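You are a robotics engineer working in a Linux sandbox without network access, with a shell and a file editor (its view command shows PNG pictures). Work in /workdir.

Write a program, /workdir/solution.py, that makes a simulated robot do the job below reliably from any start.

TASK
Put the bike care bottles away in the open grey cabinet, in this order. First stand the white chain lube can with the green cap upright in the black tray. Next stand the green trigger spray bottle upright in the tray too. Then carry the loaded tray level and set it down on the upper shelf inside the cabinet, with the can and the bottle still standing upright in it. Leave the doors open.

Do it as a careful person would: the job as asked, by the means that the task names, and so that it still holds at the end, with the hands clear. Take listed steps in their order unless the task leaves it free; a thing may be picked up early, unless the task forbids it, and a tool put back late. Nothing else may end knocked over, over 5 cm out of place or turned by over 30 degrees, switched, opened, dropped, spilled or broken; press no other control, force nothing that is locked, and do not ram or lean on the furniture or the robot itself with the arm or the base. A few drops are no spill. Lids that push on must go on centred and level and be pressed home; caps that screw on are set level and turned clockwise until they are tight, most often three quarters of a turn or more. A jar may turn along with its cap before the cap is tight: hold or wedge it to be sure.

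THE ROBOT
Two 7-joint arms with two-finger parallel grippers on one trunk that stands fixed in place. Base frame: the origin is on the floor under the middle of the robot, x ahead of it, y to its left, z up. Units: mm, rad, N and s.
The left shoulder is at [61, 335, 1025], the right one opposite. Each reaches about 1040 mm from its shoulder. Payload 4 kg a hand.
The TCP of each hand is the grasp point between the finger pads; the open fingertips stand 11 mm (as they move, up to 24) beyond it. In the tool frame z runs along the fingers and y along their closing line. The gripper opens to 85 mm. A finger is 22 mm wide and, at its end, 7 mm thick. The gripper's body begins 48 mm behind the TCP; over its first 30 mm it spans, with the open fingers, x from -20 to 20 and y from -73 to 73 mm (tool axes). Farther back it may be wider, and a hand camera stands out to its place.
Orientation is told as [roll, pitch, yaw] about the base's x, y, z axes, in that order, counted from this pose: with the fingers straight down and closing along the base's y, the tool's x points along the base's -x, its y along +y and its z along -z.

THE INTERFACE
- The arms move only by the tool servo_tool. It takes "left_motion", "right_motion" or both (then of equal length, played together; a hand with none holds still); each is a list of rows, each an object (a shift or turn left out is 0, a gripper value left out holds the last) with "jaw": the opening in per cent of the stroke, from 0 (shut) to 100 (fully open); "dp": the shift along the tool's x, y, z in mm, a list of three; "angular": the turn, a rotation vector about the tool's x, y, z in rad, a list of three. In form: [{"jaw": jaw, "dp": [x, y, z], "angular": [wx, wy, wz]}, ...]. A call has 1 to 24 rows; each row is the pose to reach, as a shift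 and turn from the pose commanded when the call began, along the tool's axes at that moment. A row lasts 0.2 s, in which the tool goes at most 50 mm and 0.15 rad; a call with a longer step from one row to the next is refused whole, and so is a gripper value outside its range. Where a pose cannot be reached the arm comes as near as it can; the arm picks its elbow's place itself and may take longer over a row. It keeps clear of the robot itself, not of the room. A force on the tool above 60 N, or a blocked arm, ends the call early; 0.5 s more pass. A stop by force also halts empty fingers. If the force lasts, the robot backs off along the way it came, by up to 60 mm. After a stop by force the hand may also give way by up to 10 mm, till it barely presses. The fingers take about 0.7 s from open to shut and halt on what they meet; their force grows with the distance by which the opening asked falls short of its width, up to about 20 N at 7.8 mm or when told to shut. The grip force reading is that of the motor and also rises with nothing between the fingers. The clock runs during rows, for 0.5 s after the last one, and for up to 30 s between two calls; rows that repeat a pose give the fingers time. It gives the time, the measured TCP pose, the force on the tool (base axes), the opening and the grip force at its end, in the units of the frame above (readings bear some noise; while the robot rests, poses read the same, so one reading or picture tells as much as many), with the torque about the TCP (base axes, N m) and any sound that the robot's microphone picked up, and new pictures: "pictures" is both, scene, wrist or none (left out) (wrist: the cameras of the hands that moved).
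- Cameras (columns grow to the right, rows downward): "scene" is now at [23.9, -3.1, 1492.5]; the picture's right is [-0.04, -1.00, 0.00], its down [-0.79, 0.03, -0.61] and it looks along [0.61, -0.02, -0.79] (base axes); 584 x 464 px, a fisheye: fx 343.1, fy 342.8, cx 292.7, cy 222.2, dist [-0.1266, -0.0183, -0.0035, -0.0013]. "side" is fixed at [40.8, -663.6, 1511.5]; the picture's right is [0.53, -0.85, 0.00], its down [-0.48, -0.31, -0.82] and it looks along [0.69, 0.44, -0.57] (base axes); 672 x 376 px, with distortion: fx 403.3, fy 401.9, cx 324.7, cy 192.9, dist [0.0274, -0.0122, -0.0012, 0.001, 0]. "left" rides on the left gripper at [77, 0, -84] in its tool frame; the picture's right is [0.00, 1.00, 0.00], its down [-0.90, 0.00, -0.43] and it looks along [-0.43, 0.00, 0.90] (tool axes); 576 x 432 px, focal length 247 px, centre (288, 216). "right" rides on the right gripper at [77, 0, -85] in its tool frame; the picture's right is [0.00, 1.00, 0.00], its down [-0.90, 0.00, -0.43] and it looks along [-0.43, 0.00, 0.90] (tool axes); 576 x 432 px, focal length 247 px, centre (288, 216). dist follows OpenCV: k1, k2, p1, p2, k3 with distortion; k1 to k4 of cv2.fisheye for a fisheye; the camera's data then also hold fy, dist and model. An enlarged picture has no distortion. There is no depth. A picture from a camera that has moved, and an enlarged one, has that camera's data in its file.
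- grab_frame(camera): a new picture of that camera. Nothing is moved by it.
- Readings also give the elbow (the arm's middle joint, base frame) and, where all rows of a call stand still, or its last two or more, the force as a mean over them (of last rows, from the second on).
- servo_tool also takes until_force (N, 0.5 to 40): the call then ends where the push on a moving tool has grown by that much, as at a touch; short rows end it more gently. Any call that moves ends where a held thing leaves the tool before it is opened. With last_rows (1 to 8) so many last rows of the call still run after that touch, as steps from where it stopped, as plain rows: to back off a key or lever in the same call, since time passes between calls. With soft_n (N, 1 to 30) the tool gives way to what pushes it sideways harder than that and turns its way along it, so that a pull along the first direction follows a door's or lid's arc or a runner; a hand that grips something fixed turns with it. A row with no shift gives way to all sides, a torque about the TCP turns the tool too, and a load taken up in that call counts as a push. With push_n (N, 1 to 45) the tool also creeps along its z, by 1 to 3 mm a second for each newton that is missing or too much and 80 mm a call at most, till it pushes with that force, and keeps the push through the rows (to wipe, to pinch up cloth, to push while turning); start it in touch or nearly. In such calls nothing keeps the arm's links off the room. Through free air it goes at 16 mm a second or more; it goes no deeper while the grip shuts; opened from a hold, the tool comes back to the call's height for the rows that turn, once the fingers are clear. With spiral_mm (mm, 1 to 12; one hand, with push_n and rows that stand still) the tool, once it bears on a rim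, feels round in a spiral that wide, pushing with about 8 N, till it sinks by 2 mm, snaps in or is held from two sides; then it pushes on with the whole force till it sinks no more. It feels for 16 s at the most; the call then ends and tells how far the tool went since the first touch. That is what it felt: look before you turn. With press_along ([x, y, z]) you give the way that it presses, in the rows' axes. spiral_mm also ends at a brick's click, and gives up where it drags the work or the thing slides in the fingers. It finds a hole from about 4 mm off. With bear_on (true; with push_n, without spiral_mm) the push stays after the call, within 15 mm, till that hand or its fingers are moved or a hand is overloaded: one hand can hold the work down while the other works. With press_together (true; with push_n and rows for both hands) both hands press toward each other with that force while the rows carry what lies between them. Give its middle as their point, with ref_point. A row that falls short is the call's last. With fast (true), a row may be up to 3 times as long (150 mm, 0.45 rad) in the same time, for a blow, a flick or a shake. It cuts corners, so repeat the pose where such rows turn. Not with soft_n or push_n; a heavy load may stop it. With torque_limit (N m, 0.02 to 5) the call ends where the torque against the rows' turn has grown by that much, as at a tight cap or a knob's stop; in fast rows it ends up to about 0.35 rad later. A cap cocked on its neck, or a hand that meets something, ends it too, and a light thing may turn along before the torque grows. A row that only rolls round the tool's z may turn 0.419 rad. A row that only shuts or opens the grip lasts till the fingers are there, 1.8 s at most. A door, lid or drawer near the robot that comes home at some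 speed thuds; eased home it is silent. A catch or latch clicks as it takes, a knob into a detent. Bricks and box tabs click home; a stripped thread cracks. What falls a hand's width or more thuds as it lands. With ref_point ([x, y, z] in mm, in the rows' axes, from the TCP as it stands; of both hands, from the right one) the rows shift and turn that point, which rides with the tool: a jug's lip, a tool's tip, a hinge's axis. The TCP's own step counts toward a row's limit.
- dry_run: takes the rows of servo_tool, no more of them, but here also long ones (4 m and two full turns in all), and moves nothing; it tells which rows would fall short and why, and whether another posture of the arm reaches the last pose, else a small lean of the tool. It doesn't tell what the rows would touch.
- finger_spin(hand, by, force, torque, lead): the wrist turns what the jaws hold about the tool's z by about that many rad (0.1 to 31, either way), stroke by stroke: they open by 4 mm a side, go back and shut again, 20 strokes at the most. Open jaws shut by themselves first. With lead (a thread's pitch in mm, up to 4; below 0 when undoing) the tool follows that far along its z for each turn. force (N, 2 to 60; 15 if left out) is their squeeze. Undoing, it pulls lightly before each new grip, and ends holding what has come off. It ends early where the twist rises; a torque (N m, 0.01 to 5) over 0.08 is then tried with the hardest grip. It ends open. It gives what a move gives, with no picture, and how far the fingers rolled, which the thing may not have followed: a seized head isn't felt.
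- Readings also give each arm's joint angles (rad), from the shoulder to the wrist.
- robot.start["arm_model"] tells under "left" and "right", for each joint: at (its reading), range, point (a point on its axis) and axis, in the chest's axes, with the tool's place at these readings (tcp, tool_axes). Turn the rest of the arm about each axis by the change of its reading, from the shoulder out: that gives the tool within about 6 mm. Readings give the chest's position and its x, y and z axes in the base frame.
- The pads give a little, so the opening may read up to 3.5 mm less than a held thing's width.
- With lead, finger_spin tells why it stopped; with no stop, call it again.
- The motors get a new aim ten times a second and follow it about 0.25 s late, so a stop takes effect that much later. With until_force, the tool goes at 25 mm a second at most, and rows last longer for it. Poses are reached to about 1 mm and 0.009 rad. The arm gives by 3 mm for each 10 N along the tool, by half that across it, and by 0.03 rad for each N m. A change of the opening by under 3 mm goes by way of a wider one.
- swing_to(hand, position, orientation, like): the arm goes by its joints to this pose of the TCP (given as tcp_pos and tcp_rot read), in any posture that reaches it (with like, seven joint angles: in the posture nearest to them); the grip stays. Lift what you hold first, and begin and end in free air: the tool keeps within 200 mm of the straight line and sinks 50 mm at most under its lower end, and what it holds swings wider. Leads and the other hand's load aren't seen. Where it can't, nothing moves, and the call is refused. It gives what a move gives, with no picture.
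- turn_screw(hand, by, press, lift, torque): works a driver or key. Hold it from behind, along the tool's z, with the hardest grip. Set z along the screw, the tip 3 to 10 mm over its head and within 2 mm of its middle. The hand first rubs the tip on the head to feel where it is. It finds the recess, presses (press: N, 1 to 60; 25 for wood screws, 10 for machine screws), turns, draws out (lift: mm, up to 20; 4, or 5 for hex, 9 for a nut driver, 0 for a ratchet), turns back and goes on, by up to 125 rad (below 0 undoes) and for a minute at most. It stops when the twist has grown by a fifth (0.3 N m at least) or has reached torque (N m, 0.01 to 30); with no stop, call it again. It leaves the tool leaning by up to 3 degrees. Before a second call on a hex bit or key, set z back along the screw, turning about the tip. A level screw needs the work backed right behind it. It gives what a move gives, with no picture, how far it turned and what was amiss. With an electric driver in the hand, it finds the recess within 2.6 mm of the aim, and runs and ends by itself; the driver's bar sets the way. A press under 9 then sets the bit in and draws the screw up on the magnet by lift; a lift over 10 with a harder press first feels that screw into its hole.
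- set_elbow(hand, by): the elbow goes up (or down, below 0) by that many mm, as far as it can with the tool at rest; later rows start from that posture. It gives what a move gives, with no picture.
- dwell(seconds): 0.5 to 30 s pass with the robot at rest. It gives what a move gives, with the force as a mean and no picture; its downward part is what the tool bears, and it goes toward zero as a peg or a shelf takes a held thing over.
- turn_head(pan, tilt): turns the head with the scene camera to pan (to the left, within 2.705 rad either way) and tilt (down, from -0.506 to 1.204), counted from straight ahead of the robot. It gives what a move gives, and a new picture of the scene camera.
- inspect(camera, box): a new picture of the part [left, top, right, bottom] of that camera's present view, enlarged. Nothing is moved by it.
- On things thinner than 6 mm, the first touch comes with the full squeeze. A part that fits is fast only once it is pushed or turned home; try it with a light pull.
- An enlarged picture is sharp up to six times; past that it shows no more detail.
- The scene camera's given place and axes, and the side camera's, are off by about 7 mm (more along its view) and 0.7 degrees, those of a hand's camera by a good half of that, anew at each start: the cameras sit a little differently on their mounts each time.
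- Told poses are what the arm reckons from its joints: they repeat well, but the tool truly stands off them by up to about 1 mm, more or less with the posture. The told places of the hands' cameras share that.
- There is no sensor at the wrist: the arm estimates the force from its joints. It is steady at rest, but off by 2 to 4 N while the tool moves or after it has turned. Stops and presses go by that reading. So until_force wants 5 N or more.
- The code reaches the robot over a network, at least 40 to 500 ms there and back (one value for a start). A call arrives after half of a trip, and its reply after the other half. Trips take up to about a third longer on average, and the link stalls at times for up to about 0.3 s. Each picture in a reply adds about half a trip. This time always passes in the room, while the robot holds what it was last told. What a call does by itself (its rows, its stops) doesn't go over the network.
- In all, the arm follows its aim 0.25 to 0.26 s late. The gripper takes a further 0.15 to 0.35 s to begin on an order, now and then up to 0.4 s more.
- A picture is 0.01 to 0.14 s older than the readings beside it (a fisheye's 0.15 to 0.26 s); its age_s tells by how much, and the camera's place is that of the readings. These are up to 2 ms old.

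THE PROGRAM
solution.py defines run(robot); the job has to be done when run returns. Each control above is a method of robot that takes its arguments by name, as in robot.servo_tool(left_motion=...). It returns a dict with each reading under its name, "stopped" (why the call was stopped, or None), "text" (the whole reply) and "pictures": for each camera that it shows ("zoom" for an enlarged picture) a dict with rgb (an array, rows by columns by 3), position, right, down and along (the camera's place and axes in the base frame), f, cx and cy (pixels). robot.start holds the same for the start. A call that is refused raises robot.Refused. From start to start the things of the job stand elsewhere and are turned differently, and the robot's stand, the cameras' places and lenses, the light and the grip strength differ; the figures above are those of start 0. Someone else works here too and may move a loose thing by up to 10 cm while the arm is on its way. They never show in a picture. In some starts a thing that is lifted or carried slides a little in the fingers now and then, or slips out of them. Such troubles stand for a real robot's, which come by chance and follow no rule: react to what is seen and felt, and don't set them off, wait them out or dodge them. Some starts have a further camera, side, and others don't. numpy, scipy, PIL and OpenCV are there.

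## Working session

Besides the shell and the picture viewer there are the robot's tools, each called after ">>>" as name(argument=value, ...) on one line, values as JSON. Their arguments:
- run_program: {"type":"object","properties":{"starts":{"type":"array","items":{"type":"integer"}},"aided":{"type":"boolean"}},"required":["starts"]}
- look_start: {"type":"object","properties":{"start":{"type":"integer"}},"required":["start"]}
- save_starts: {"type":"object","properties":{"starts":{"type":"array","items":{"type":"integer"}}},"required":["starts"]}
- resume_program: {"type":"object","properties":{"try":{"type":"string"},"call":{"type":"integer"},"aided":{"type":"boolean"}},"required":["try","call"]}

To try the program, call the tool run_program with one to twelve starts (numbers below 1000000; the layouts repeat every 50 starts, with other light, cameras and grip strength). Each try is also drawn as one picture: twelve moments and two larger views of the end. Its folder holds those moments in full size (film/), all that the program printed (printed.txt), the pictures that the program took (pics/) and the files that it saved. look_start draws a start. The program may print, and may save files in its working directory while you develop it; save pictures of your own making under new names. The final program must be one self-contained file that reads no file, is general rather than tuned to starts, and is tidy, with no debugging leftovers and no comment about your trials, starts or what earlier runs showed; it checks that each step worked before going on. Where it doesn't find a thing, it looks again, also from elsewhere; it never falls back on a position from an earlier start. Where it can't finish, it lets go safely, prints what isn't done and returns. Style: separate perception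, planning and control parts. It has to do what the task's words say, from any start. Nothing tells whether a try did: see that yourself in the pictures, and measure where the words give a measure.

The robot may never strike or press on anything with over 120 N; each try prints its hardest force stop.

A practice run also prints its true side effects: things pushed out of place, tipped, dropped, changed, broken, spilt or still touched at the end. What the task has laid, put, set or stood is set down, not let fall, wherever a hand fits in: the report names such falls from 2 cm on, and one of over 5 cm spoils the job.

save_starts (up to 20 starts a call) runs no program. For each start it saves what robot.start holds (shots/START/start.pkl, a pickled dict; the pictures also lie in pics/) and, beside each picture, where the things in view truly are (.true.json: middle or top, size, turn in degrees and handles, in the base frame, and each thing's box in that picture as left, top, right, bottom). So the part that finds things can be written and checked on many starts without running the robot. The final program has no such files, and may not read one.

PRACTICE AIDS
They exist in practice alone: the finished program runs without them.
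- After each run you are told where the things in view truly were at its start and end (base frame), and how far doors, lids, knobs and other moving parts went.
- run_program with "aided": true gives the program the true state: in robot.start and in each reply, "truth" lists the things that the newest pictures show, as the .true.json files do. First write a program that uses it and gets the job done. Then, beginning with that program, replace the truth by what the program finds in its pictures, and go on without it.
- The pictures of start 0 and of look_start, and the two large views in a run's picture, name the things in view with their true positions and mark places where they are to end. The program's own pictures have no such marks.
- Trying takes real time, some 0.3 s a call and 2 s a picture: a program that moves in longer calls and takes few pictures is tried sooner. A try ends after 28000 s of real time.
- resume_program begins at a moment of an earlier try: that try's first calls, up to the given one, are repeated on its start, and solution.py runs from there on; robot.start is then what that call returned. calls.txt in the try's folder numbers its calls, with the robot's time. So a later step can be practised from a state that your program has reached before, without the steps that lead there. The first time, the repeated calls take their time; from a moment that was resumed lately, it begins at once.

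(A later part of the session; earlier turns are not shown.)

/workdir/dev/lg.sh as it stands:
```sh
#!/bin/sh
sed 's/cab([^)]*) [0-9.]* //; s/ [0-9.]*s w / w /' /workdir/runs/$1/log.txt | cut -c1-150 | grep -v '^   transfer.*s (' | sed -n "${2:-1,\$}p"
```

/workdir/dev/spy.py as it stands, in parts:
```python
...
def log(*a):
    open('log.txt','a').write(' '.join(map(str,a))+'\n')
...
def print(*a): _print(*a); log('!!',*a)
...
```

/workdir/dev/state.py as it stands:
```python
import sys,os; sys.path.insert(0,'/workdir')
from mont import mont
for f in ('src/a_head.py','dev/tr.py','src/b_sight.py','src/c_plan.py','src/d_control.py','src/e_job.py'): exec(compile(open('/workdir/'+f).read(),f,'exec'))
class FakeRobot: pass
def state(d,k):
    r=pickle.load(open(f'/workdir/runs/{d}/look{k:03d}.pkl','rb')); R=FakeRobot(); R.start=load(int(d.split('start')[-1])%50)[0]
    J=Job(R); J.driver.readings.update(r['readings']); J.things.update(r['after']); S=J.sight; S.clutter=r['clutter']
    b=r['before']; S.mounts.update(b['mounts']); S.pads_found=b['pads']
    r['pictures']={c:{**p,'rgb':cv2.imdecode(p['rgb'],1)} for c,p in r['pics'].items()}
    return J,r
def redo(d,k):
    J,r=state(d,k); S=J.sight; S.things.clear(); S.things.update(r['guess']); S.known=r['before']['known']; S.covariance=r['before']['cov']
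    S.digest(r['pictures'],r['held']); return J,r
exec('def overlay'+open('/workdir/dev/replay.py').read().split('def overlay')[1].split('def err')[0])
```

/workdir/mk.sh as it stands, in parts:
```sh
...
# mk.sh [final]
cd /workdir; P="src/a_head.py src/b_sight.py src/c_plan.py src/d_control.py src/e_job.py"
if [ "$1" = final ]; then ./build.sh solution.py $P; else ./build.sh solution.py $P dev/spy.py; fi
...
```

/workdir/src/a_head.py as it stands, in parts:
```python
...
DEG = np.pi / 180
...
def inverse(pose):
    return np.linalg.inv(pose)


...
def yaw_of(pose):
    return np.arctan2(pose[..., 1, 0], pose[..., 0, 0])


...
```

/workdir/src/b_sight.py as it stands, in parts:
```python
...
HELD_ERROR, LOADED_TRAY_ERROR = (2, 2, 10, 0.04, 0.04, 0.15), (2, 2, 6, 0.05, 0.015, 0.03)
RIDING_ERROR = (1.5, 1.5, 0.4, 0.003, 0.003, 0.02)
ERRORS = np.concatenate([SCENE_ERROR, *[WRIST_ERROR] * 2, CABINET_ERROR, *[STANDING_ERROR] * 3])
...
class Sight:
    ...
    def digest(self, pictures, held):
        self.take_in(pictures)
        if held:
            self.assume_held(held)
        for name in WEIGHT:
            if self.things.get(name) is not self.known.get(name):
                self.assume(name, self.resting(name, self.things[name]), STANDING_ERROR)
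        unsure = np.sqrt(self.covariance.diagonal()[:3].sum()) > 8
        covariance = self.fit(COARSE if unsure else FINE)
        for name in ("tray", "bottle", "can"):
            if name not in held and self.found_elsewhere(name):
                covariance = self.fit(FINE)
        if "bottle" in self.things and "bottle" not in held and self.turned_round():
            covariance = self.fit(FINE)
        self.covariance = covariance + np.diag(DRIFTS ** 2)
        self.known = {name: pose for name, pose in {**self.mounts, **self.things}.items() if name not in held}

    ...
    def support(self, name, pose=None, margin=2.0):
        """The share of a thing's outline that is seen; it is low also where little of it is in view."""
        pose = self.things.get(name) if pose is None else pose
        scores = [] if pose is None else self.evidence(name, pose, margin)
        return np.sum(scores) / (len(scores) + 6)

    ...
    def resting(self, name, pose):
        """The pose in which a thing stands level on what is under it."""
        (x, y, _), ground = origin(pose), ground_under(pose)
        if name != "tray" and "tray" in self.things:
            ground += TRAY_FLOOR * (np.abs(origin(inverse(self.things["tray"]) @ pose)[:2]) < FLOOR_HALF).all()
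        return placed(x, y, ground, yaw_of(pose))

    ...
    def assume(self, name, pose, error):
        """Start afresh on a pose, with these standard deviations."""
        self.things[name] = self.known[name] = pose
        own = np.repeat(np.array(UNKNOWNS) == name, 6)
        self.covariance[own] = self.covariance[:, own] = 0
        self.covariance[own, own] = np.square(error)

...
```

View /workdir/v/o1.png

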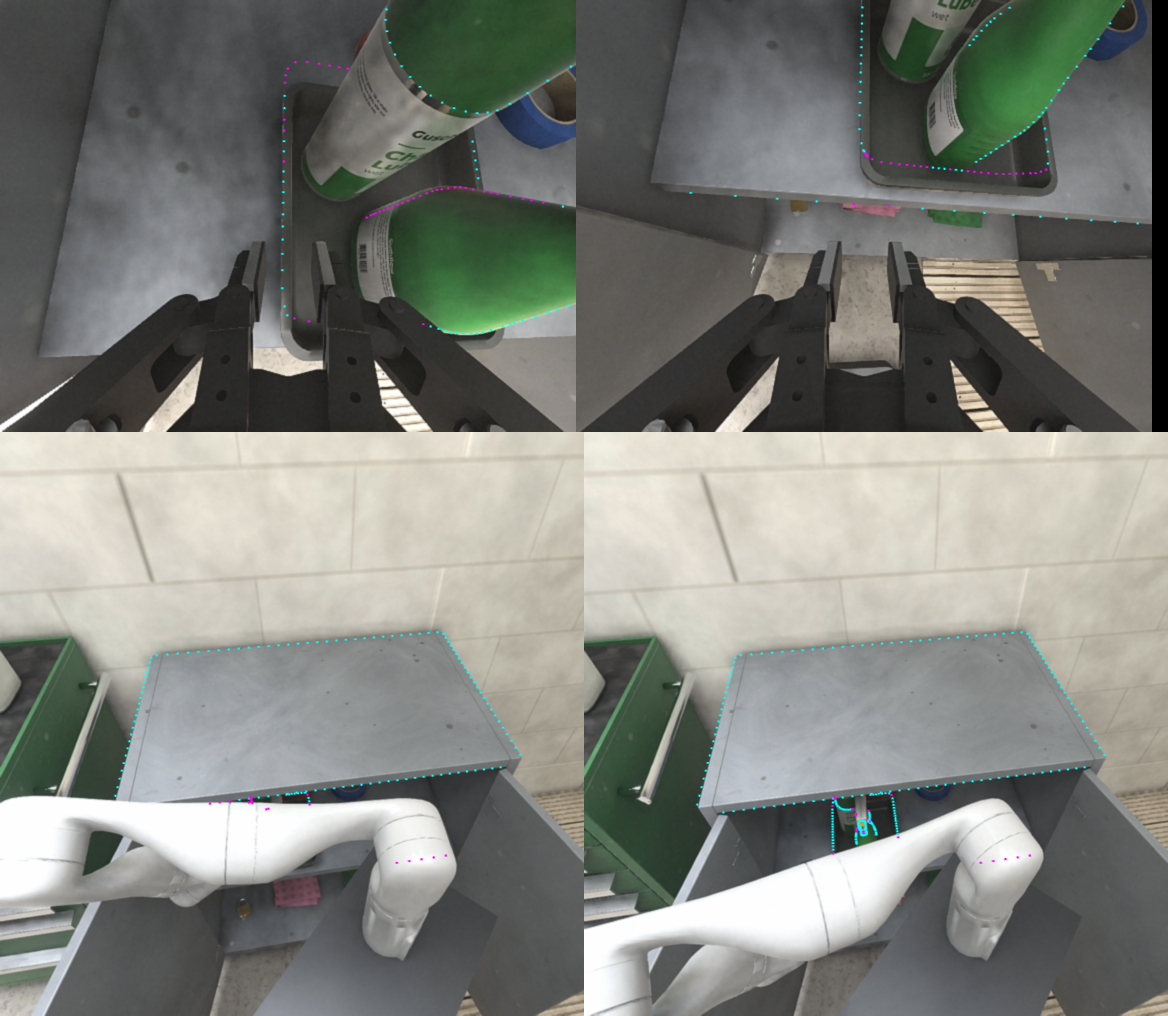

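```bash
cd /workdir && export OMP_NUM_THREADS=1 OPENBLAS_NUM_THREADS=1; cat > /tmp/p1.py <<'E'
exec(open('/workdir/dev/state.py').read())
import glob,re
def d(T,C): L=inverse(C)@T; return '(%.0f %.0f %.0f)'%(L[0,3],L[1,3],yaw_of(L)/DEG)
base=STANDING_ERROR
for run in sorted(glob.glob('runs/03[3579]_*')):
    lines=open(run+'/log.txt').read().split('\n'); run=run[5:]
    ks=[int(lines[i+1].split()[0]) for i,l in enumerate(lines) if l=='> release' and re.match(r' *\d+ t',lines[i+1])]
    if not ks: continue
    k=ks[-1]; out=[]
    for err in (30,8,4):
        STANDING_ERROR=(err,err,.3,.002,.002,err/60)
        J,r=redo(run,k); C=J.things['cabinet']
        out.append(d(J.things['tray'],C)+' %.2f'%J.sight.support('tray'))
    print(run,k,'guess',d(r['guess']['tray'],C),*out)
E
python /tmp/p1.py
```

```text
033_start111 41 guess (133 35 0) (133 37 2) 0.59 (133 37 2) 0.59 (133 37 2) 0.59
033_start113 53 guess (136 125 -0) (134 126 2) 0.69 (134 126 2) 0.69 (134 126 2) 0.69
033_start114 52 guess (135 95 0) (136 96 0) 0.71 (136 96 0) 0.71 (136 96 0) 0.72
033_start116 64 guess (134 109 -0) (135 109 -1) 0.55 (135 109 -1) 0.55 (135 109 -1) 0.55
033_start135 47 guess (133 -41 -0) (135 -41 -0) 0.71 (135 -41 -0) 0.70 (135 -41 -0) 0.70
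033_start137 71 guess (136 -55 -0) (135 -54 -1) 0.77 (135 -54 -1) 0.77 (135 -54 -1) 0.77
035_start119 45 guess (148 49 -10) (151 50 -11) 0.69 (151 50 -11) 0.69 (151 50 -11) 0.68
035_start120 53 guess (149 49 -10) (150 51 -12) 0.81 (150 51 -12) 0.81 (150 50 -12) 0.81
035_start121 45 guess (136 65 0) (133 64 2) 0.77 (133 64 2) 0.77 (133 64 2) 0.78
035_start122 45 guess (157 64 -10) (155 67 -9) 0.79 (155 67 -9) 0.79 (155 67 -9) 0.79
035_start123 50 guess (150 35 10) (148 36 9) 0.76 (148 36 9) 0.76 (148 36 9) 0.76
035_start124 61 guess (157 33 -10) (158 32 -10) 0.68 (158 32 -10) 0.68 (158 32 -10) 0.68
035_start125 39 guess (135 96 0) (135 94 -0) 0.70 (135 94 -0) 0.70 (135 94 -0) 0.70
035_start127 44 guess (137 6 -0) (137 9 -2) 0.78 (137 9 -2) 0.78 (137 9 -2) 0.78
035_start129 45 guess (135 108 -0) (136 108 -1) 0.64 (136 108 -1) 0.64 (136 108 -1) 0.64
035_start130 45 guess (147 17 -10) (147 17 -11) 0.65 (147 17 -11) 0.65 (147 17 -11) 0.65
037_start115 144 guess (131 64 0) (135 60 0) 0.30 (136 61 -0) 0.29 (136 62 -1) 0.30
037_start126 50 guess (147 19 -10) (146 21 -10) 0.70 (146 21 -10) 0.70 (146 21 -10) 0.69
037_start128 47 guess (151 18 -10) (152 19 -12) 0.66 (152 19 -12) 0.66 (152 19 -11) 0.66
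037_start165 61 guess (134 81 0) (145 79 -1) 0.36 (145 79 -1) 0.32 (142 80 -1) 0.28
039_start115 45 guess (133 111 0) (159 108 1) 0.52 (155 108 1) 0.50 (143 108 1) 0.44
039_start215 66 guess (132 111 -0) (150 110 -1) 0.53 (149 110 -1) 0.53 (147 109 -0) 0.56
039_start265 47 guess (132 111 -0) (156 107 1) 0.55 (147 107 1) 0.33 (141 107 1) 0.49
039_start315 44 guess (133 111 0) (160 108 0) 0.50 (154 108 0) 0.55 (139 108 0) 0.40
```

```bash
cd /workdir && python - <<'E'
def sub(f,a,b,n=1):
    s=open(f).read(); assert s.count(a)>=1,(f,a); assert n==0 or s.count(a)==n,(f,a,s.count(a)); open(f,'w').write(s.replace(a,b))
A,B,C,D,E=['src/'+x for x in('a_head.py','b_sight.py','c_plan.py','d_control.py','e_job.py')]
sub(B,'RIDING_ERROR = (1.5, 1.5, 0.4, 0.003, 0.003, 0.02)','RIDING_ERROR, SET_DOWN_ERROR = (1.5, 1.5, 0.4, 0.003, 0.003, 0.02), (4, 4, 0.3, 0.002, 0.002, 0.1)')
sub(B,'self.assume(name, self.resting(name, self.things[name]), STANDING_ERROR)','self.assume(name, self.resting(name, self.things[name]), SET_DOWN_ERROR)')
E
./mk.sh
```

```text
(no output)
```

>>> run_program(starts=[133,134,136,138,139,140,141,142,143,144,145,146])

```text
start 133: the program ran to its end; ended at 246 s after 170 calls; force stops 0; side effects: cleaner tipped; cleaner was dropped, not set down; bike cleaner bottle was let fall 7 cm into its place; picture: runs/040_start133/film.png
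truly, at the start (base frame, mm): chain lube can middle [837.0, 139.0, 981.0], turned -174.0 degrees; gear tray top [623.0, -107.0, 903.0], turned 168.0 degrees; bike cleaner bottle middle [781.0, -234.0, 1012.0], turned 81.0 degrees; gear tray middle [623.0, -107.0, 917.0], turned 168.0 degrees; top garage cabinet shelf top [777.0, -120.0, 482.0], turned -90.0 degrees; bike cleaner bottle trigger middle [776.0, -264.0, 1080.0], turned to -0.0 degrees (shut 0.0, open 20.0)
truly, at the end (base frame, mm): chain lube can middle [685.0, -51.0, 985.0], turned -175.0 degrees; gear tray top [634.0, -27.0, 903.0], turned 85.0 degrees; bike cleaner bottle middle [689.0, -149.0, 931.0], turned -77.0 degrees; gear tray middle [634.0, -27.0, 917.0], turned 85.0 degrees; top garage cabinet shelf top [777.0, -120.0, 482.0], turned -90.0 degrees; lid middle [790.0, 550.0, 1220.0], turned -90.0 degrees; lid middle [685.0, -51.0, 1057.0], turned -175.0 degrees
truly, parts that move: bike cleaner bottle trigger turns from 0 (shut) to 20 (open) degrees: -0 at the start, -0 to -0 on the way, -0 at the end
Setback: a move ended early (stopped in row 18 (right hand): the held thing left the tool; the commanded pose is now the measured one).
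Stopping: the bottle cannot be found standing on the cabinet.
Not done: the bottle is not seen standing in the tray; the tray is not seen on the shelf.

start 134: the program ran to its end; ended at 419 s after 285 calls; force stops 0; side effects: none; picture: runs/040_start134/film.png
truly, at the start (base frame, mm): chain lube can middle [829.0, 73.0, 981.0], turned -67.0 degrees; gear tray top [852.0, -231.0, 903.0], turned -139.0 degrees; bike cleaner bottle middle [627.0, -358.0, 1012.0], turned -13.0 degrees; gear tray middle [852.0, -231.0, 917.0], turned -139.0 degrees; top garage cabinet shelf top [777.0, -170.0, 482.0], turned -90.0 degrees; bike cleaner bottle trigger middle [597.0, -351.0, 1080.0], turned to -0.0 degrees (shut 0.0, open 20.0); lid middle [829.0, 73.0, 1053.0], turned -67.0 degrees
truly, at the end (base frame, mm): chain lube can middle [732.0, -139.0, 567.0], turned -58.0 degrees; gear tray top [686.0, -147.0, 485.0], turned -81.0 degrees; bike cleaner bottle middle [641.0, -152.0, 598.0], turned 8.0 degrees; gear tray middle [686.0, -147.0, 499.0], turned -81.0 degrees; top garage cabinet shelf top [777.0, -170.0, 482.0], turned -90.0 degrees; bike cleaner bottle trigger middle [610.0, -156.0, 666.0], turned to -0.0 degrees (shut 0.0, open 20.0); lid middle [732.0, -139.0, 639.0], turned -58.0 degrees; masking tape middle [826.0, -274.0, 494.0], turned -88.0 degrees; left garage cabinet door middle [369.0, 215.0, 470.0], turned to 105.0 degrees (shut 0.0, open 105.0); funnel middle [836.0, 39.0, 544.0], turned -96.0 degrees; right garage cabinet door middle [369.0, -556.0, 470.0], turned to 105.0 degrees (shut 0.0, open 105.0)
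truly, parts that move: bike cleaner bottle trigger turns from 0 (shut) to 20 (open) degrees: -0 at the start, -0 to -0 on the way, -0 at the end; left garage cabinet door turns from 0 (shut) to 105 (open) degrees: 105 at the start, 105 to 105 on the way, 105 at the end; right garage cabinet door turns from 0 (shut) to 105 (open) degrees: 105 at the start, 105 to 105 on the way, 105 at the end
   slid tray 12 look 9
Setback: the tray is slipping out of the fingers.
   slid tray 16 look 19
Setback: the tray is slipping out of the fingers.
Setback: a swing went astray (None).
   slid tray 11 look 56
The loaded tray stands on the upper shelf.

start 136: the program ran to its end; ended at 272 s after 198 calls; force stops 0; side effects: none; picture: runs/040_start136/film.png
truly, at the start (base frame, mm): chain lube can middle [759.0, 157.0, 981.0], turned -155.0 degrees; gear tray top [642.0, -180.0, 903.0], turned -85.0 degrees; bike cleaner bottle middle [814.0, -384.0, 1012.0], turned 57.0 degrees; gear tray middle [642.0, -180.0, 917.0], turned -85.0 degrees; top garage cabinet shelf top [777.0, -120.0, 482.0], turned -90.0 degrees; grease remover jug middle [790.0, 550.0, 1094.0], turned -90.0 degrees; lid middle [790.0, 550.0, 1220.0], turned -90.0 degrees; top tool cabinet drawer middle [662.0, 750.0, 872.0], slid to 0.0 (shut 0.0, open 375.0); second tool cabinet drawer middle [662.0, 750.0, 779.0], slid to 0.0 (shut 0.0, open 375.0)
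truly, at the end (base frame, mm): chain lube can middle [723.0, 5.0, 567.0], turned -155.0 degrees; gear tray top [676.0, 5.0, 485.0], turned -92.0 degrees; bike cleaner bottle middle [631.0, 8.0, 598.0], turned -3.0 degrees; gear tray middle [676.0, 5.0, 499.0], turned -92.0 degrees; top garage cabinet shelf top [777.0, -120.0, 482.0], turned -90.0 degrees; bike cleaner bottle trigger middle [600.0, 9.0, 666.0], turned to -0.0 degrees (shut 0.0, open 20.0); lid middle [723.0, 5.0, 639.0], turned -155.0 degrees; left garage cabinet door middle [369.0, 265.0, 470.0], turned to 105.0 degrees (shut 0.0, open 105.0); masking tape middle [826.0, -224.0, 494.0], turned -88.0 degrees; funnel middle [836.0, 32.0, 544.0], turned -96.0 degrees
truly, parts that move: top tool cabinet drawer slides from 0 (shut) to 375 (open) mm: 0 at the start, 0 to 0 on the way, 0 at the end; second tool cabinet drawer slides from 0 (shut) to 375 (open) mm: 0 at the start, 0 to 0 on the way, 0 at the end; bike cleaner bottle trigger turns from 0 (shut) to 20 (open) degrees: -0 at the start, -0 to -0 on the way, -0 at the end; left garage cabinet door turns from 0 (shut) to 105 (open) degrees: 105 at the start, 105 to 105 on the way, 105 at the end
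The loaded tray stands on the upper shelf.

start 138: the program ran to its end; ended at 331 s after 239 calls; force stops 0; side effects: none; picture: runs/040_start138/film.png
truly, at the start (base frame, mm): chain lube can middle [820.0, 213.0, 981.0], turned 149.0 degrees; gear tray top [809.0, -73.0, 903.0], turned -41.0 degrees; bike cleaner bottle middle [637.0, -397.0, 1012.0], turned -144.0 degrees; gear tray middle [809.0, -73.0, 917.0], turned -41.0 degrees; top garage cabinet shelf top [777.0, -120.0, 482.0], turned -90.0 degrees; bike cleaner bottle trigger middle [662.0, -379.0, 1080.0], turned to -0.0 degrees (shut 0.0, open 20.0)
truly, at the end (base frame, mm): chain lube can middle [745.0, -76.0, 567.0], turned 142.0 degrees; gear tray top [697.0, -70.0, 485.0], turned -100.0 degrees; bike cleaner bottle middle [670.0, -65.0, 598.0], turned 170.0 degrees; gear tray middle [697.0, -70.0, 499.0], turned -100.0 degrees; top garage cabinet shelf top [777.0, -120.0, 482.0], turned -90.0 degrees; bike cleaner bottle trigger middle [701.0, -70.0, 666.0], turned to -0.0 degrees (shut 0.0, open 20.0); lid middle [745.0, -76.0, 639.0], turned 142.0 degrees; masking tape middle [826.0, -224.0, 494.0], turned -88.0 degrees; left garage cabinet door middle [369.0, 266.0, 470.0], turned to 105.0 degrees (shut 0.0, open 105.0); funnel middle [871.0, -7.0, 544.0], turned -96.0 degrees; right garage cabinet door middle [369.0, -506.0, 470.0], turned to 105.0 degrees (shut 0.0, open 105.0)
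truly, parts that move: bike cleaner bottle trigger turns from 0 (shut) to 20 (open) degrees: -0 at the start, -0 to -0 on the way, -0 at the end; left garage cabinet door turns from 0 (shut) to 105 (open) degrees: 105 at the start, 105 to 105 on the way, 105 at the end; right garage cabinet door turns from 0 (shut) to 105 (open) degrees: 105 at the start, 105 to 105 on the way, 105 at the end
The loaded tray stands on the upper shelf.

start 139: the program ran to its end; ended at 395 s after 305 calls; force stops 0; side effects: none; picture: runs/040_start139/film.png
truly, at the start (base frame, mm): chain lube can middle [848.0, 187.0, 981.0], turned 94.0 degrees; gear tray top [733.0, 24.0, 903.0], turned 7.0 degrees; bike cleaner bottle middle [707.0, -418.0, 1012.0], turned 138.0 degrees; gear tray middle [733.0, 24.0, 917.0], turned 7.0 degrees; top garage cabinet shelf top [777.0, -120.0, 482.0], turned -90.0 degrees
truly, at the end (base frame, mm): chain lube can middle [717.0, -68.0, 567.0], turned 111.0 degrees; gear tray top [668.0, -71.0, 485.0], turned 92.0 degrees; bike cleaner bottle middle [640.0, -71.0, 598.0], turned -178.0 degrees; gear tray middle [668.0, -71.0, 499.0], turned 92.0 degrees; top garage cabinet shelf top [777.0, -120.0, 482.0], turned -90.0 degrees; bike cleaner bottle trigger middle [670.0, -70.0, 666.0], turned to -0.0 degrees (shut 0.0, open 20.0); lid middle [717.0, -68.0, 639.0], turned 111.0 degrees; masking tape middle [826.0, -224.0, 494.0], turned -88.0 degrees; left garage cabinet door middle [369.0, 265.0, 470.0], turned to 105.0 degrees (shut 0.0, open 105.0); funnel middle [836.0, -59.0, 544.0], turned -96.0 degrees; right garage cabinet door middle [369.0, -506.0, 470.0], turned to 105.0 degrees (shut 0.0, open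 105.0)
truly, parts that move: bike cleaner bottle trigger turns from 0 (shut) to 20 (open) degrees: -0 at the start, -0 to -0 on the way, -0 at the end; left garage cabinet door turns from 0 (shut) to 105 (open) degrees: 105 at the start, 105 to 105 on the way, 105 at the end; right garage cabinet door turns from 0 (shut) to 105 (open) degrees: 105 at the start, 105 to 105 on the way, 105 at the end
   slid tray 12 look 9
   slid can 23 look 19
Setback: the can is slipping out of the fingers.
   slid can 21 look 28
The can slid in the fingers; gripping it again.
   slid can 5 look 35
   slid bottle 5 look 46
The loaded tray stands on the upper shelf.

start 140: the program ran to its end; ended at 303 s after 185 calls; force stops 0; side effects: none; picture: runs/040_start140/film.png
truly, at the start (base frame, mm): chain lube can middle [855.0, 192.0, 981.0], turned 99.0 degrees; gear tray top [815.0, -1.0, 903.0], turned 87.0 degrees; bike cleaner bottle middle [792.0, -269.0, 1012.0], turned -14.0 degrees; gear tray middle [815.0, -1.0, 917.0], turned 87.0 degrees; top garage cabinet shelf top [777.0, -120.0, 482.0], turned -90.0 degrees; bike cleaner bottle trigger middle [762.0, -262.0, 1080.0], turned to -0.0 degrees (shut 0.0, open 20.0); lid middle [855.0, 192.0, 1053.0], turned 99.0 degrees
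truly, at the end (base frame, mm): chain lube can middle [733.0, -66.0, 567.0], turned 91.0 degrees; gear tray top [685.0, -57.0, 485.0], turned 79.0 degrees; bike cleaner bottle middle [642.0, -47.0, 598.0], turned -10.0 degrees; gear tray middle [685.0, -57.0, 499.0], turned 79.0 degrees; top garage cabinet shelf top [777.0, -120.0, 482.0], turned -90.0 degrees; bike cleaner bottle trigger middle [612.0, -42.0, 666.0], turned to -0.0 degrees (shut 0.0, open 20.0); lid middle [733.0, -66.0, 639.0], turned 91.0 degrees; left garage cabinet door middle [369.0, 265.0, 470.0], turned to 105.0 degrees (shut 0.0, open 105.0); masking tape middle [826.0, -224.0, 494.0], turned -88.0 degrees; funnel middle [836.0, 91.0, 544.0], turned -96.0 degrees; right garage cabinet door middle [369.0, -506.0, 470.0], turned to 105.0 degrees (shut 0.0, open 105.0)
truly, parts that move: bike cleaner bottle trigger turns from 0 (shut) to 20 (open) degrees: -0 at the start, -0 to -0 on the way, -0 at the end; left garage cabinet door turns from 0 (shut) to 105 (open) degrees: 105 at the start, 105 to 105 on the way, 105 at the end; right garage cabinet door turns from 0 (shut) to 105 (open) degrees: 105 at the start, 105 to 105 on the way, 105 at the end
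   slid tray 5 look 36
   slid tray -6 look 37
The loaded tray stands on the upper shelf.

start 141: the program ran to its end; ended at 410 s after 255 calls; force stops 0; side effects: none; picture: runs/040_start141/film.png
truly, at the start (base frame, mm): chain lube can middle [819.0, 99.0, 981.0], turned 172.0 degrees; gear tray top [763.0, -120.0, 903.0], turned 4.0 degrees; bike cleaner bottle middle [780.0, -427.0, 1012.0], turned -112.0 degrees; gear tray middle [763.0, -120.0, 917.0], turned 4.0 degrees; top garage cabinet shelf top [777.0, -120.0, 482.0], turned -90.0 degrees; lid middle [819.0, 99.0, 1053.0], turned 172.0 degrees; bike cleaner bottle trigger middle [792.0, -399.0, 1080.0], turned to -0.0 degrees (shut 0.0, open 20.0)
truly, at the end (base frame, mm): chain lube can middle [724.0, 13.0, 567.0], turned 172.0 degrees; gear tray top [675.0, 12.0, 485.0], turned -90.0 degrees; bike cleaner bottle middle [647.0, 13.0, 598.0], turned 178.0 degrees; gear tray middle [675.0, 12.0, 499.0], turned -90.0 degrees; top garage cabinet shelf top [777.0, -120.0, 482.0], turned -90.0 degrees; bike cleaner bottle trigger middle [678.0, 12.0, 666.0], turned to -0.0 degrees (shut 0.0, open 20.0); lid middle [724.0, 13.0, 639.0], turned 172.0 degrees; left garage cabinet door middle [369.0, 265.0, 470.0], turned to 105.0 degrees (shut 0.0, open 105.0); masking tape middle [826.0, -224.0, 494.0], turned -88.0 degrees; funnel middle [873.0, -7.0, 544.0], turned -96.0 degrees; right garage cabinet door middle [369.0, -506.0, 470.0], turned to 105.0 degrees (shut 0.0, open 105.0)
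truly, parts that move: bike cleaner bottle trigger turns from 0 (shut) to 20 (open) degrees: -0 at the start, -0 to -0 on the way, -0 at the end; left garage cabinet door turns from 0 (shut) to 105 (open) degrees: 105 at the start, 105 to 105 on the way, 105 at the end; right garage cabinet door turns from 0 (shut) to 105 (open) degrees: 105 at the start, 105 to 105 on the way, 105 at the end
Setback: the tray is no longer where it was.
   slid tray 5 look 14
   slid tray 13 look 15
   slid tray 6 look 50
The loaded tray stands on the upper shelf.

start 142: the program ran to its end; ended at 291 s after 237 calls; force stops 0; side effects: none; picture: runs/040_start142/film.png
truly, at the start (base frame, mm): chain lube can middle [877.0, 107.0, 981.0], turned 112.0 degrees; gear tray top [791.0, -144.0, 903.0], turned 97.0 degrees; bike cleaner bottle middle [848.0, -329.0, 1012.0], turned -159.0 degrees; gear tray middle [791.0, -144.0, 917.0], turned 97.0 degrees; top garage cabinet shelf top [777.0, -120.0, 482.0], turned -90.0 degrees; grease remover jug middle [790.0, 550.0, 1094.0], turned -90.0 degrees; lid middle [790.0, 550.0, 1220.0], turned -90.0 degrees; top tool cabinet drawer middle [662.0, 750.0, 872.0], slid to 0.0 (shut 0.0, open 375.0); second tool cabinet drawer middle [662.0, 750.0, 779.0], slid to 0.0 (shut 0.0, open 375.0); microfibre cloth middle [760.0, 879.0, 963.0], its own corners [[929.0, 1044.0, 963.0], [605.0, 1046.0, 964.0], [597.0, 723.0, 963.0], [920.0, 721.0, 965.0]], 100% lying open
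truly, at the end (base frame, mm): chain lube can middle [730.0, -92.0, 567.0], turned 121.0 degrees; gear tray top [685.0, -100.0, 485.0], turned 100.0 degrees; bike cleaner bottle middle [657.0, -106.0, 598.0], turned -172.0 degrees; gear tray middle [685.0, -100.0, 499.0], turned 100.0 degrees; top garage cabinet shelf top [777.0, -120.0, 482.0], turned -90.0 degrees; bike cleaner bottle trigger middle [687.0, -101.0, 666.0], turned to -0.0 degrees (shut 0.0, open 20.0); lid middle [730.0, -92.0, 639.0], turned 121.0 degrees; masking tape middle [826.0, -224.0, 494.0], turned -88.0 degrees; funnel middle [836.0, 22.0, 544.0], turned -96.0 degrees; left garage cabinet door middle [369.0, 265.0, 470.0], turned to 105.0 degrees (shut 0.0, open 105.0); right garage cabinet door middle [369.0, -506.0, 470.0], turned to 105.0 degrees (shut 0.0, open 105.0)
truly, parts that move: top tool cabinet drawer slides from 0 (shut) to 375 (open) mm: 0 at the start, 0 to 0 on the way, 0 at the end; second tool cabinet drawer slides from 0 (shut) to 375 (open) mm: 0 at the start, 0 to 0 on the way, 0 at the end; bike cleaner bottle trigger turns from 0 (shut) to 20 (open) degrees: -0 at the start, -0 to -0 on the way, -0 at the end; left garage cabinet door turns from 0 (shut) to 105 (open) degrees: 105 at the start, 105 to 105 on the way, 105 at the end; right garage cabinet door turns from 0 (shut) to 105 (open) degrees: 105 at the start, 105 to 105 on the way, 105 at the end
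The loaded tray stands on the upper shelf.

start 143: the program ran to its end; ended at 398 s after 258 calls; force stops 0; side effects: none; picture: runs/040_start143/film.png
truly, at the start (base frame, mm): chain lube can middle [766.0, 84.0, 981.0], turned 164.0 degrees; gear tray top [792.0, -109.0, 903.0], turned 123.0 degrees; bike cleaner bottle middle [804.0, -424.0, 1012.0], turned -164.0 degrees; gear tray middle [792.0, -109.0, 917.0], turned 123.0 degrees; top garage cabinet shelf top [777.0, -120.0, 482.0], turned -90.0 degrees; lid middle [766.0, 84.0, 1053.0], turned 164.0 degrees
truly, at the end (base frame, mm): chain lube can middle [722.0, 4.0, 567.0], turned 163.0 degrees; gear tray top [674.0, 3.0, 485.0], turned 89.0 degrees; bike cleaner bottle middle [646.0, 5.0, 598.0], turned 178.0 degrees; gear tray middle [674.0, 3.0, 499.0], turned 89.0 degrees; top garage cabinet shelf top [777.0, -120.0, 482.0], turned -90.0 degrees; bike cleaner bottle trigger middle [676.0, 4.0, 666.0], turned to -0.0 degrees (shut 0.0, open 20.0); lid middle [722.0, 4.0, 639.0], turned 163.0 degrees; masking tape middle [826.0, -224.0, 494.0], turned -88.0 degrees; left garage cabinet door middle [369.0, 265.0, 470.0], turned to 105.0 degrees (shut 0.0, open 105.0); funnel middle [836.0, 22.0, 544.0], turned -96.0 degrees
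truly, parts that move: bike cleaner bottle trigger turns from 0 (shut) to 20 (open) degrees: -0 at the start, -0 to -0 on the way, -0 at the end; left garage cabinet door turns from 0 (shut) to 105 (open) degrees: 105 at the start, 105 to 105 on the way, 105 at the end; right garage cabinet door turns from 0 (shut) to 105 (open) degrees: 105 at the start, 105 to 105 on the way, 105 at the end
Setback: the tray is no longer where it was.
The loaded tray stands on the upper shelf.

start 144: the program ran to its end; ended at 264 s after 228 calls; force stops 0; side effects: none; picture: runs/040_start144/film.png
truly, at the start (base frame, mm): chain lube can middle [648.0, -9.0, 981.0], turned 80.0 degrees; gear tray top [708.0, -216.0, 903.0], turned 113.0 degrees; bike cleaner bottle middle [634.0, -412.0, 1012.0], turned -50.0 degrees; gear tray middle [708.0, -216.0, 917.0], turned 113.0 degrees; top garage cabinet shelf top [777.0, -170.0, 482.0], turned -90.0 degrees; lid middle [648.0, -9.0, 1053.0], turned 80.0 degrees; bike cleaner bottle trigger middle [615.0, -388.0, 1080.0], turned to -0.0 degrees (shut 0.0, open 20.0)
truly, at the end (base frame, mm): chain lube can middle [718.0, -101.0, 567.0], turned 94.0 degrees; gear tray top [670.0, -101.0, 485.0], turned 89.0 degrees; bike cleaner bottle middle [626.0, -98.0, 598.0], turned -6.0 degrees; gear tray middle [670.0, -101.0, 499.0], turned 89.0 degrees; top garage cabinet shelf top [777.0, -170.0, 482.0], turned -90.0 degrees; bike cleaner bottle trigger middle [595.0, -95.0, 666.0], turned to -0.0 degrees (shut 0.0, open 20.0); lid middle [718.0, -101.0, 639.0], turned 94.0 degrees; masking tape middle [826.0, -274.0, 494.0], turned -88.0 degrees; funnel middle [836.0, -93.0, 544.0], turned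 -96.0 degrees; left garage cabinet door middle [369.0, 215.0, 470.0], turned to 105.0 degrees (shut 0.0, open 105.0); right garage cabinet door middle [369.0, -556.0, 470.0], turned to 105.0 degrees (shut 0.0, open 105.0)
truly, parts that move: bike cleaner bottle trigger turns from 0 (shut) to 20 (open) degrees: -0 at the start, -0 to -0 on the way, -0 at the end; right garage cabinet door turns from 0 (shut) to 105 (open) degrees: 105 at the start, 105 to 105 on the way, 105 at the end; left garage cabinet door turns from 0 (shut) to 105 (open) degrees: 105 at the start, 105 to 105 on the way, 105 at the end
   slid tray 5 look 44
The loaded tray stands on the upper shelf.

start 145: the program ran to its end; ended at 260 s after 187 calls; force stops 0; side effects: none; picture: runs/040_start145/film.png
truly, at the start (base frame, mm): chain lube can middle [781.0, 207.0, 981.0], turned -54.0 degrees; gear tray top [798.0, 3.0, 903.0], turned 102.0 degrees; bike cleaner bottle middle [890.0, -234.0, 1012.0], turned -146.0 degrees; gear tray middle [798.0, 3.0, 917.0], turned 102.0 degrees; top garage cabinet shelf top [777.0, -120.0, 482.0], turned -90.0 degrees
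truly, at the end (base frame, mm): chain lube can middle [722.0, 5.0, 567.0], turned -71.0 degrees; gear tray top [673.0, 4.0, 485.0], turned 89.0 degrees; bike cleaner bottle middle [645.0, 5.0, 598.0], turned 177.0 degrees; gear tray middle [673.0, 4.0, 499.0], turned 89.0 degrees; top garage cabinet shelf top [777.0, -120.0, 482.0], turned -90.0 degrees; bike cleaner bottle trigger middle [676.0, 4.0, 666.0], turned to -0.0 degrees (shut 0.0, open 20.0); lid middle [722.0, 5.0, 639.0], turned -71.0 degrees; masking tape middle [826.0, -224.0, 494.0], turned -88.0 degrees; left garage cabinet door middle [369.0, 265.0, 470.0], turned to 105.0 degrees (shut 0.0, open 105.0); funnel middle [836.0, 70.0, 544.0], turned -96.0 degrees
truly, parts that move: bike cleaner bottle trigger turns from 0 (shut) to 20 (open) degrees: -0 at the start, -0 to -0 on the way, -0 at the end; left garage cabinet door turns from 0 (shut) to 105 (open) degrees: 105 at the start, 105 to 105 on the way, 105 at the end; right garage cabinet door turns from 0 (shut) to 105 (open) degrees: 105 at the start, 105 to 105 on the way, 105 at the end
   slid tray 5 look 36
The loaded tray stands on the upper shelf.

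start 146: the program ran to its end; ended at 326 s after 244 calls; force stops 0; side effects: none; picture: runs/040_start146/film.png
truly, at the start (base frame, mm): chain lube can middle [647.0, 94.0, 981.0], turned 93.0 degrees; gear tray top [840.0, 61.0, 903.0], turned -157.0 degrees; bike cleaner bottle middle [643.0, -445.0, 1012.0], turned -15.0 degrees; gear tray middle [840.0, 61.0, 917.0], turned -157.0 degrees; top garage cabinet shelf top [777.0, -120.0, 482.0], turned -90.0 degrees; lid middle [647.0, 94.0, 1053.0], turned 93.0 degrees; bike cleaner bottle trigger middle [613.0, -437.0, 1080.0], turned to -0.0 degrees (shut 0.0, open 20.0)
truly, at the end (base frame, mm): chain lube can middle [717.0, 7.0, 567.0], turned 75.0 degrees; gear tray top [669.0, 8.0, 485.0], turned 87.0 degrees; bike cleaner bottle middle [625.0, 11.0, 598.0], turned -4.0 degrees; gear tray middle [669.0, 8.0, 499.0], turned 87.0 degrees; top garage cabinet shelf top [777.0, -120.0, 482.0], turned -90.0 degrees; bike cleaner bottle trigger middle [594.0, 13.0, 666.0], turned to -0.0 degrees (shut 0.0, open 20.0); lid middle [717.0, 7.0, 639.0], turned 75.0 degrees; masking tape middle [826.0, -224.0, 494.0], turned -88.0 degrees; left garage cabinet door middle [369.0, 265.0, 470.0], turned to 105.0 degrees (shut 0.0, open 105.0); funnel middle [836.0, 39.0, 544.0], turned -96.0 degrees
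truly, parts that move: bike cleaner bottle trigger turns from 0 (shut) to 20 (open) degrees: -0 at the start, -0 to -0 on the way, -0 at the end; left garage cabinet door turns from 0 (shut) to 105 (open) degrees: 105 at the start, 105 to 105 on the way, 105 at the end; right garage cabinet door turns from 0 (shut) to 105 (open) degrees: 105 at the start, 105 to 105 on the way, 105 at the end
The loaded tray stands on the upper shelf.
```

```bash
cd /workdir; dev/lg.sh 040_start133 | tail -22; tail -32 runs/040_start133/calls.txt | grep -v -E 'grab_frame|inspect' | cut -c1-220; cat dev/see.py
```

```text
> release
> survey
 22 t153 w 85 85 tra(102 55 900 -0 t0) 0.95 bot(242 -106 901 -98 t0) 0.92 can(150 53 904 -0 t0) 0.95
> move bottle
 23 t165 w 85 85 tra(103 56 900 -1 t0) 0.93 bot(242 -105 901 -98 t0) 0.88 can(151 53 904 -0 t0) 0.92
 24 t168 w 85 85 tra(103 56 900 -0 t0) 0.90 bot(242 -105 901 -97 t0) 0.88 can(151 53 904 -0 t0) 0.92
 25 t171 w 85 85 tra(104 55 900 -1 t0) 0.92 bot(242 -105 901 -97 t0) 0.91 can(151 53 904 -0 t0) 0.90
> take bottle
 26 t174 w 85 85 tra(103 56 900 -0 t0) 0.93 bot(242 -105 901 -96 t0) 0.90 can(150 53 904 -0 t0) 0.90
 27 t178 w 85 85 tra(104 56 900 -1 t0) 0.91 bot(242 -105 901 -96 t0) 0.89 can(151 53 904 -0 t0) 0.93
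 28 t183 w 85 65 tra(104 56 900 -0 t0) 0.90 bot*(243 -105 921 -97 t0) 0.88 can(150 53 904 -0 t0) 0.91
   stopped servo_tool stopped in row 18 (right hand): the held thing left the tool; the commanded pose is now the measured one
!! Setback: a move ended early (stopped in row 18 (right hand): the held thing left the tool; the commanded pose is now the measured one).
> let_go
 29 t189 w 85 0 tra(97 94 900 -5 t0) 0.78 bot*(116 -90 909 -132 t4) 0.03 can(146 69 904 -0 t0) 0.90
 30 t196 w 85 85 tra(97 94 900 -5 t0) 0.83 bot(115 -78 900 -131 t0) 0.04 can(146 69 904 -0 t0) 0.91
> survey
 31 t218 w 85 85 tra(95 94 900 -4 t0) 0.79 bot(114 -76 900 69 t0) 0.11 can(146 68 904 -0 t0) 0.91
 32 t231 w 85 85 tra(94 94 900 -4 t0) 0.78 bot(114 -76 900 70 t0) 0.07 can(147 68 904 -0 t0) 0.96
 33 t245 w 85 85 tra(95 95 900 -4 t0) 0.81 bot(114 -75 900 71 t0) 0.11 can(146 69 904 -0 t0) 0.93
!! Stopping: the bottle cannot be found standing on the cabinet.
!! Not done: the bottle is not seen standing in the tray; the tray is not seen on the shelf.
140 189.0 s servo_tool
144 196.3 s servo_tool
148 203.1 s servo_tool
149 206.3 s swing_to
150 208.6 s swing_to
151 211.3 s swing_to
152 215.1 s swing_to
153 217.5 s swing_to
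157 224.7 s swing_to
158 227.7 s swing_to
159 229.3 s swing_to
160 231.3 s swing_to
164 238.7 s swing_to
165 241.6 s swing_to
166 243.8 s swing_to
167 245.2 s swing_to
"""python dev/see.py RUN cam scale looks... -> v/o1.png"""
exec(open('/workdir/dev/state.py').read())
from PIL import Image
d,cams,scale=sys.argv[1],sys.argv[2].split(','),float(sys.argv[3]); rows=[]
for cam in cams:
    ims=[]
    for k in sys.argv[4:]:
        J,r=redo(d,int(k)); ims.append(overlay(J.sight,cam,scale))
        if cam!='scene':
            for n in WEIGHT:
                h=inverse(J.things[n])@J.driver.pose(cam)
                if length(origin(h))<170: print(k,cam,n,'tcp',origin(h),'az %.0f dip %.0f'%(np.arctan2(h[1,2],h[0,2])/DEG,-np.arcsin(h[2,2])/DEG),'w %.1f'%J.driver.opening(cam),'F',J.driver.readings[cam+'_contact_force'],J.driver.readings[cam+'_finger_force'])
    rows.append(np.hstack(ims))
w=max(r.shape[1] for r in rows)
Image.fromarray(np.vstack([np.pad(r,((0,0),(0,w-r.shape[1]),(0,0))) for r in rows])).save('/workdir/v/o1.png')
```

```bash
cd /workdir && export OMP_NUM_THREADS=1 OPENBLAS_NUM_THREADS=1; python dev/see.py 040_start133 right,scene 0.8 28 29 31; grep -n -E 'servo' runs/040_start133/calls.txt | tail -8
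```

```text
28 right bottle tcp [ 3.35 -1.82 77.9 ] az 143 dip 16 w 65.2 F [-2.3, -3.0, -2.6] 39.9
29 right bottle tcp [  8.83   8.07 120.19] az 143 dip 17 w 0.0 F [0.5, -3.4, -0.4] 31.6
103:103 142.0 s servo_tool
127:127 174.4 s servo_tool
131:131 178.2 s servo_tool
135:135 181.4 s servo_tool
136:136 182.9 s servo_tool
140:140 189.0 s servo_tool
144:144 196.3 s servo_tool
148:148 203.1 s servo_tool
```

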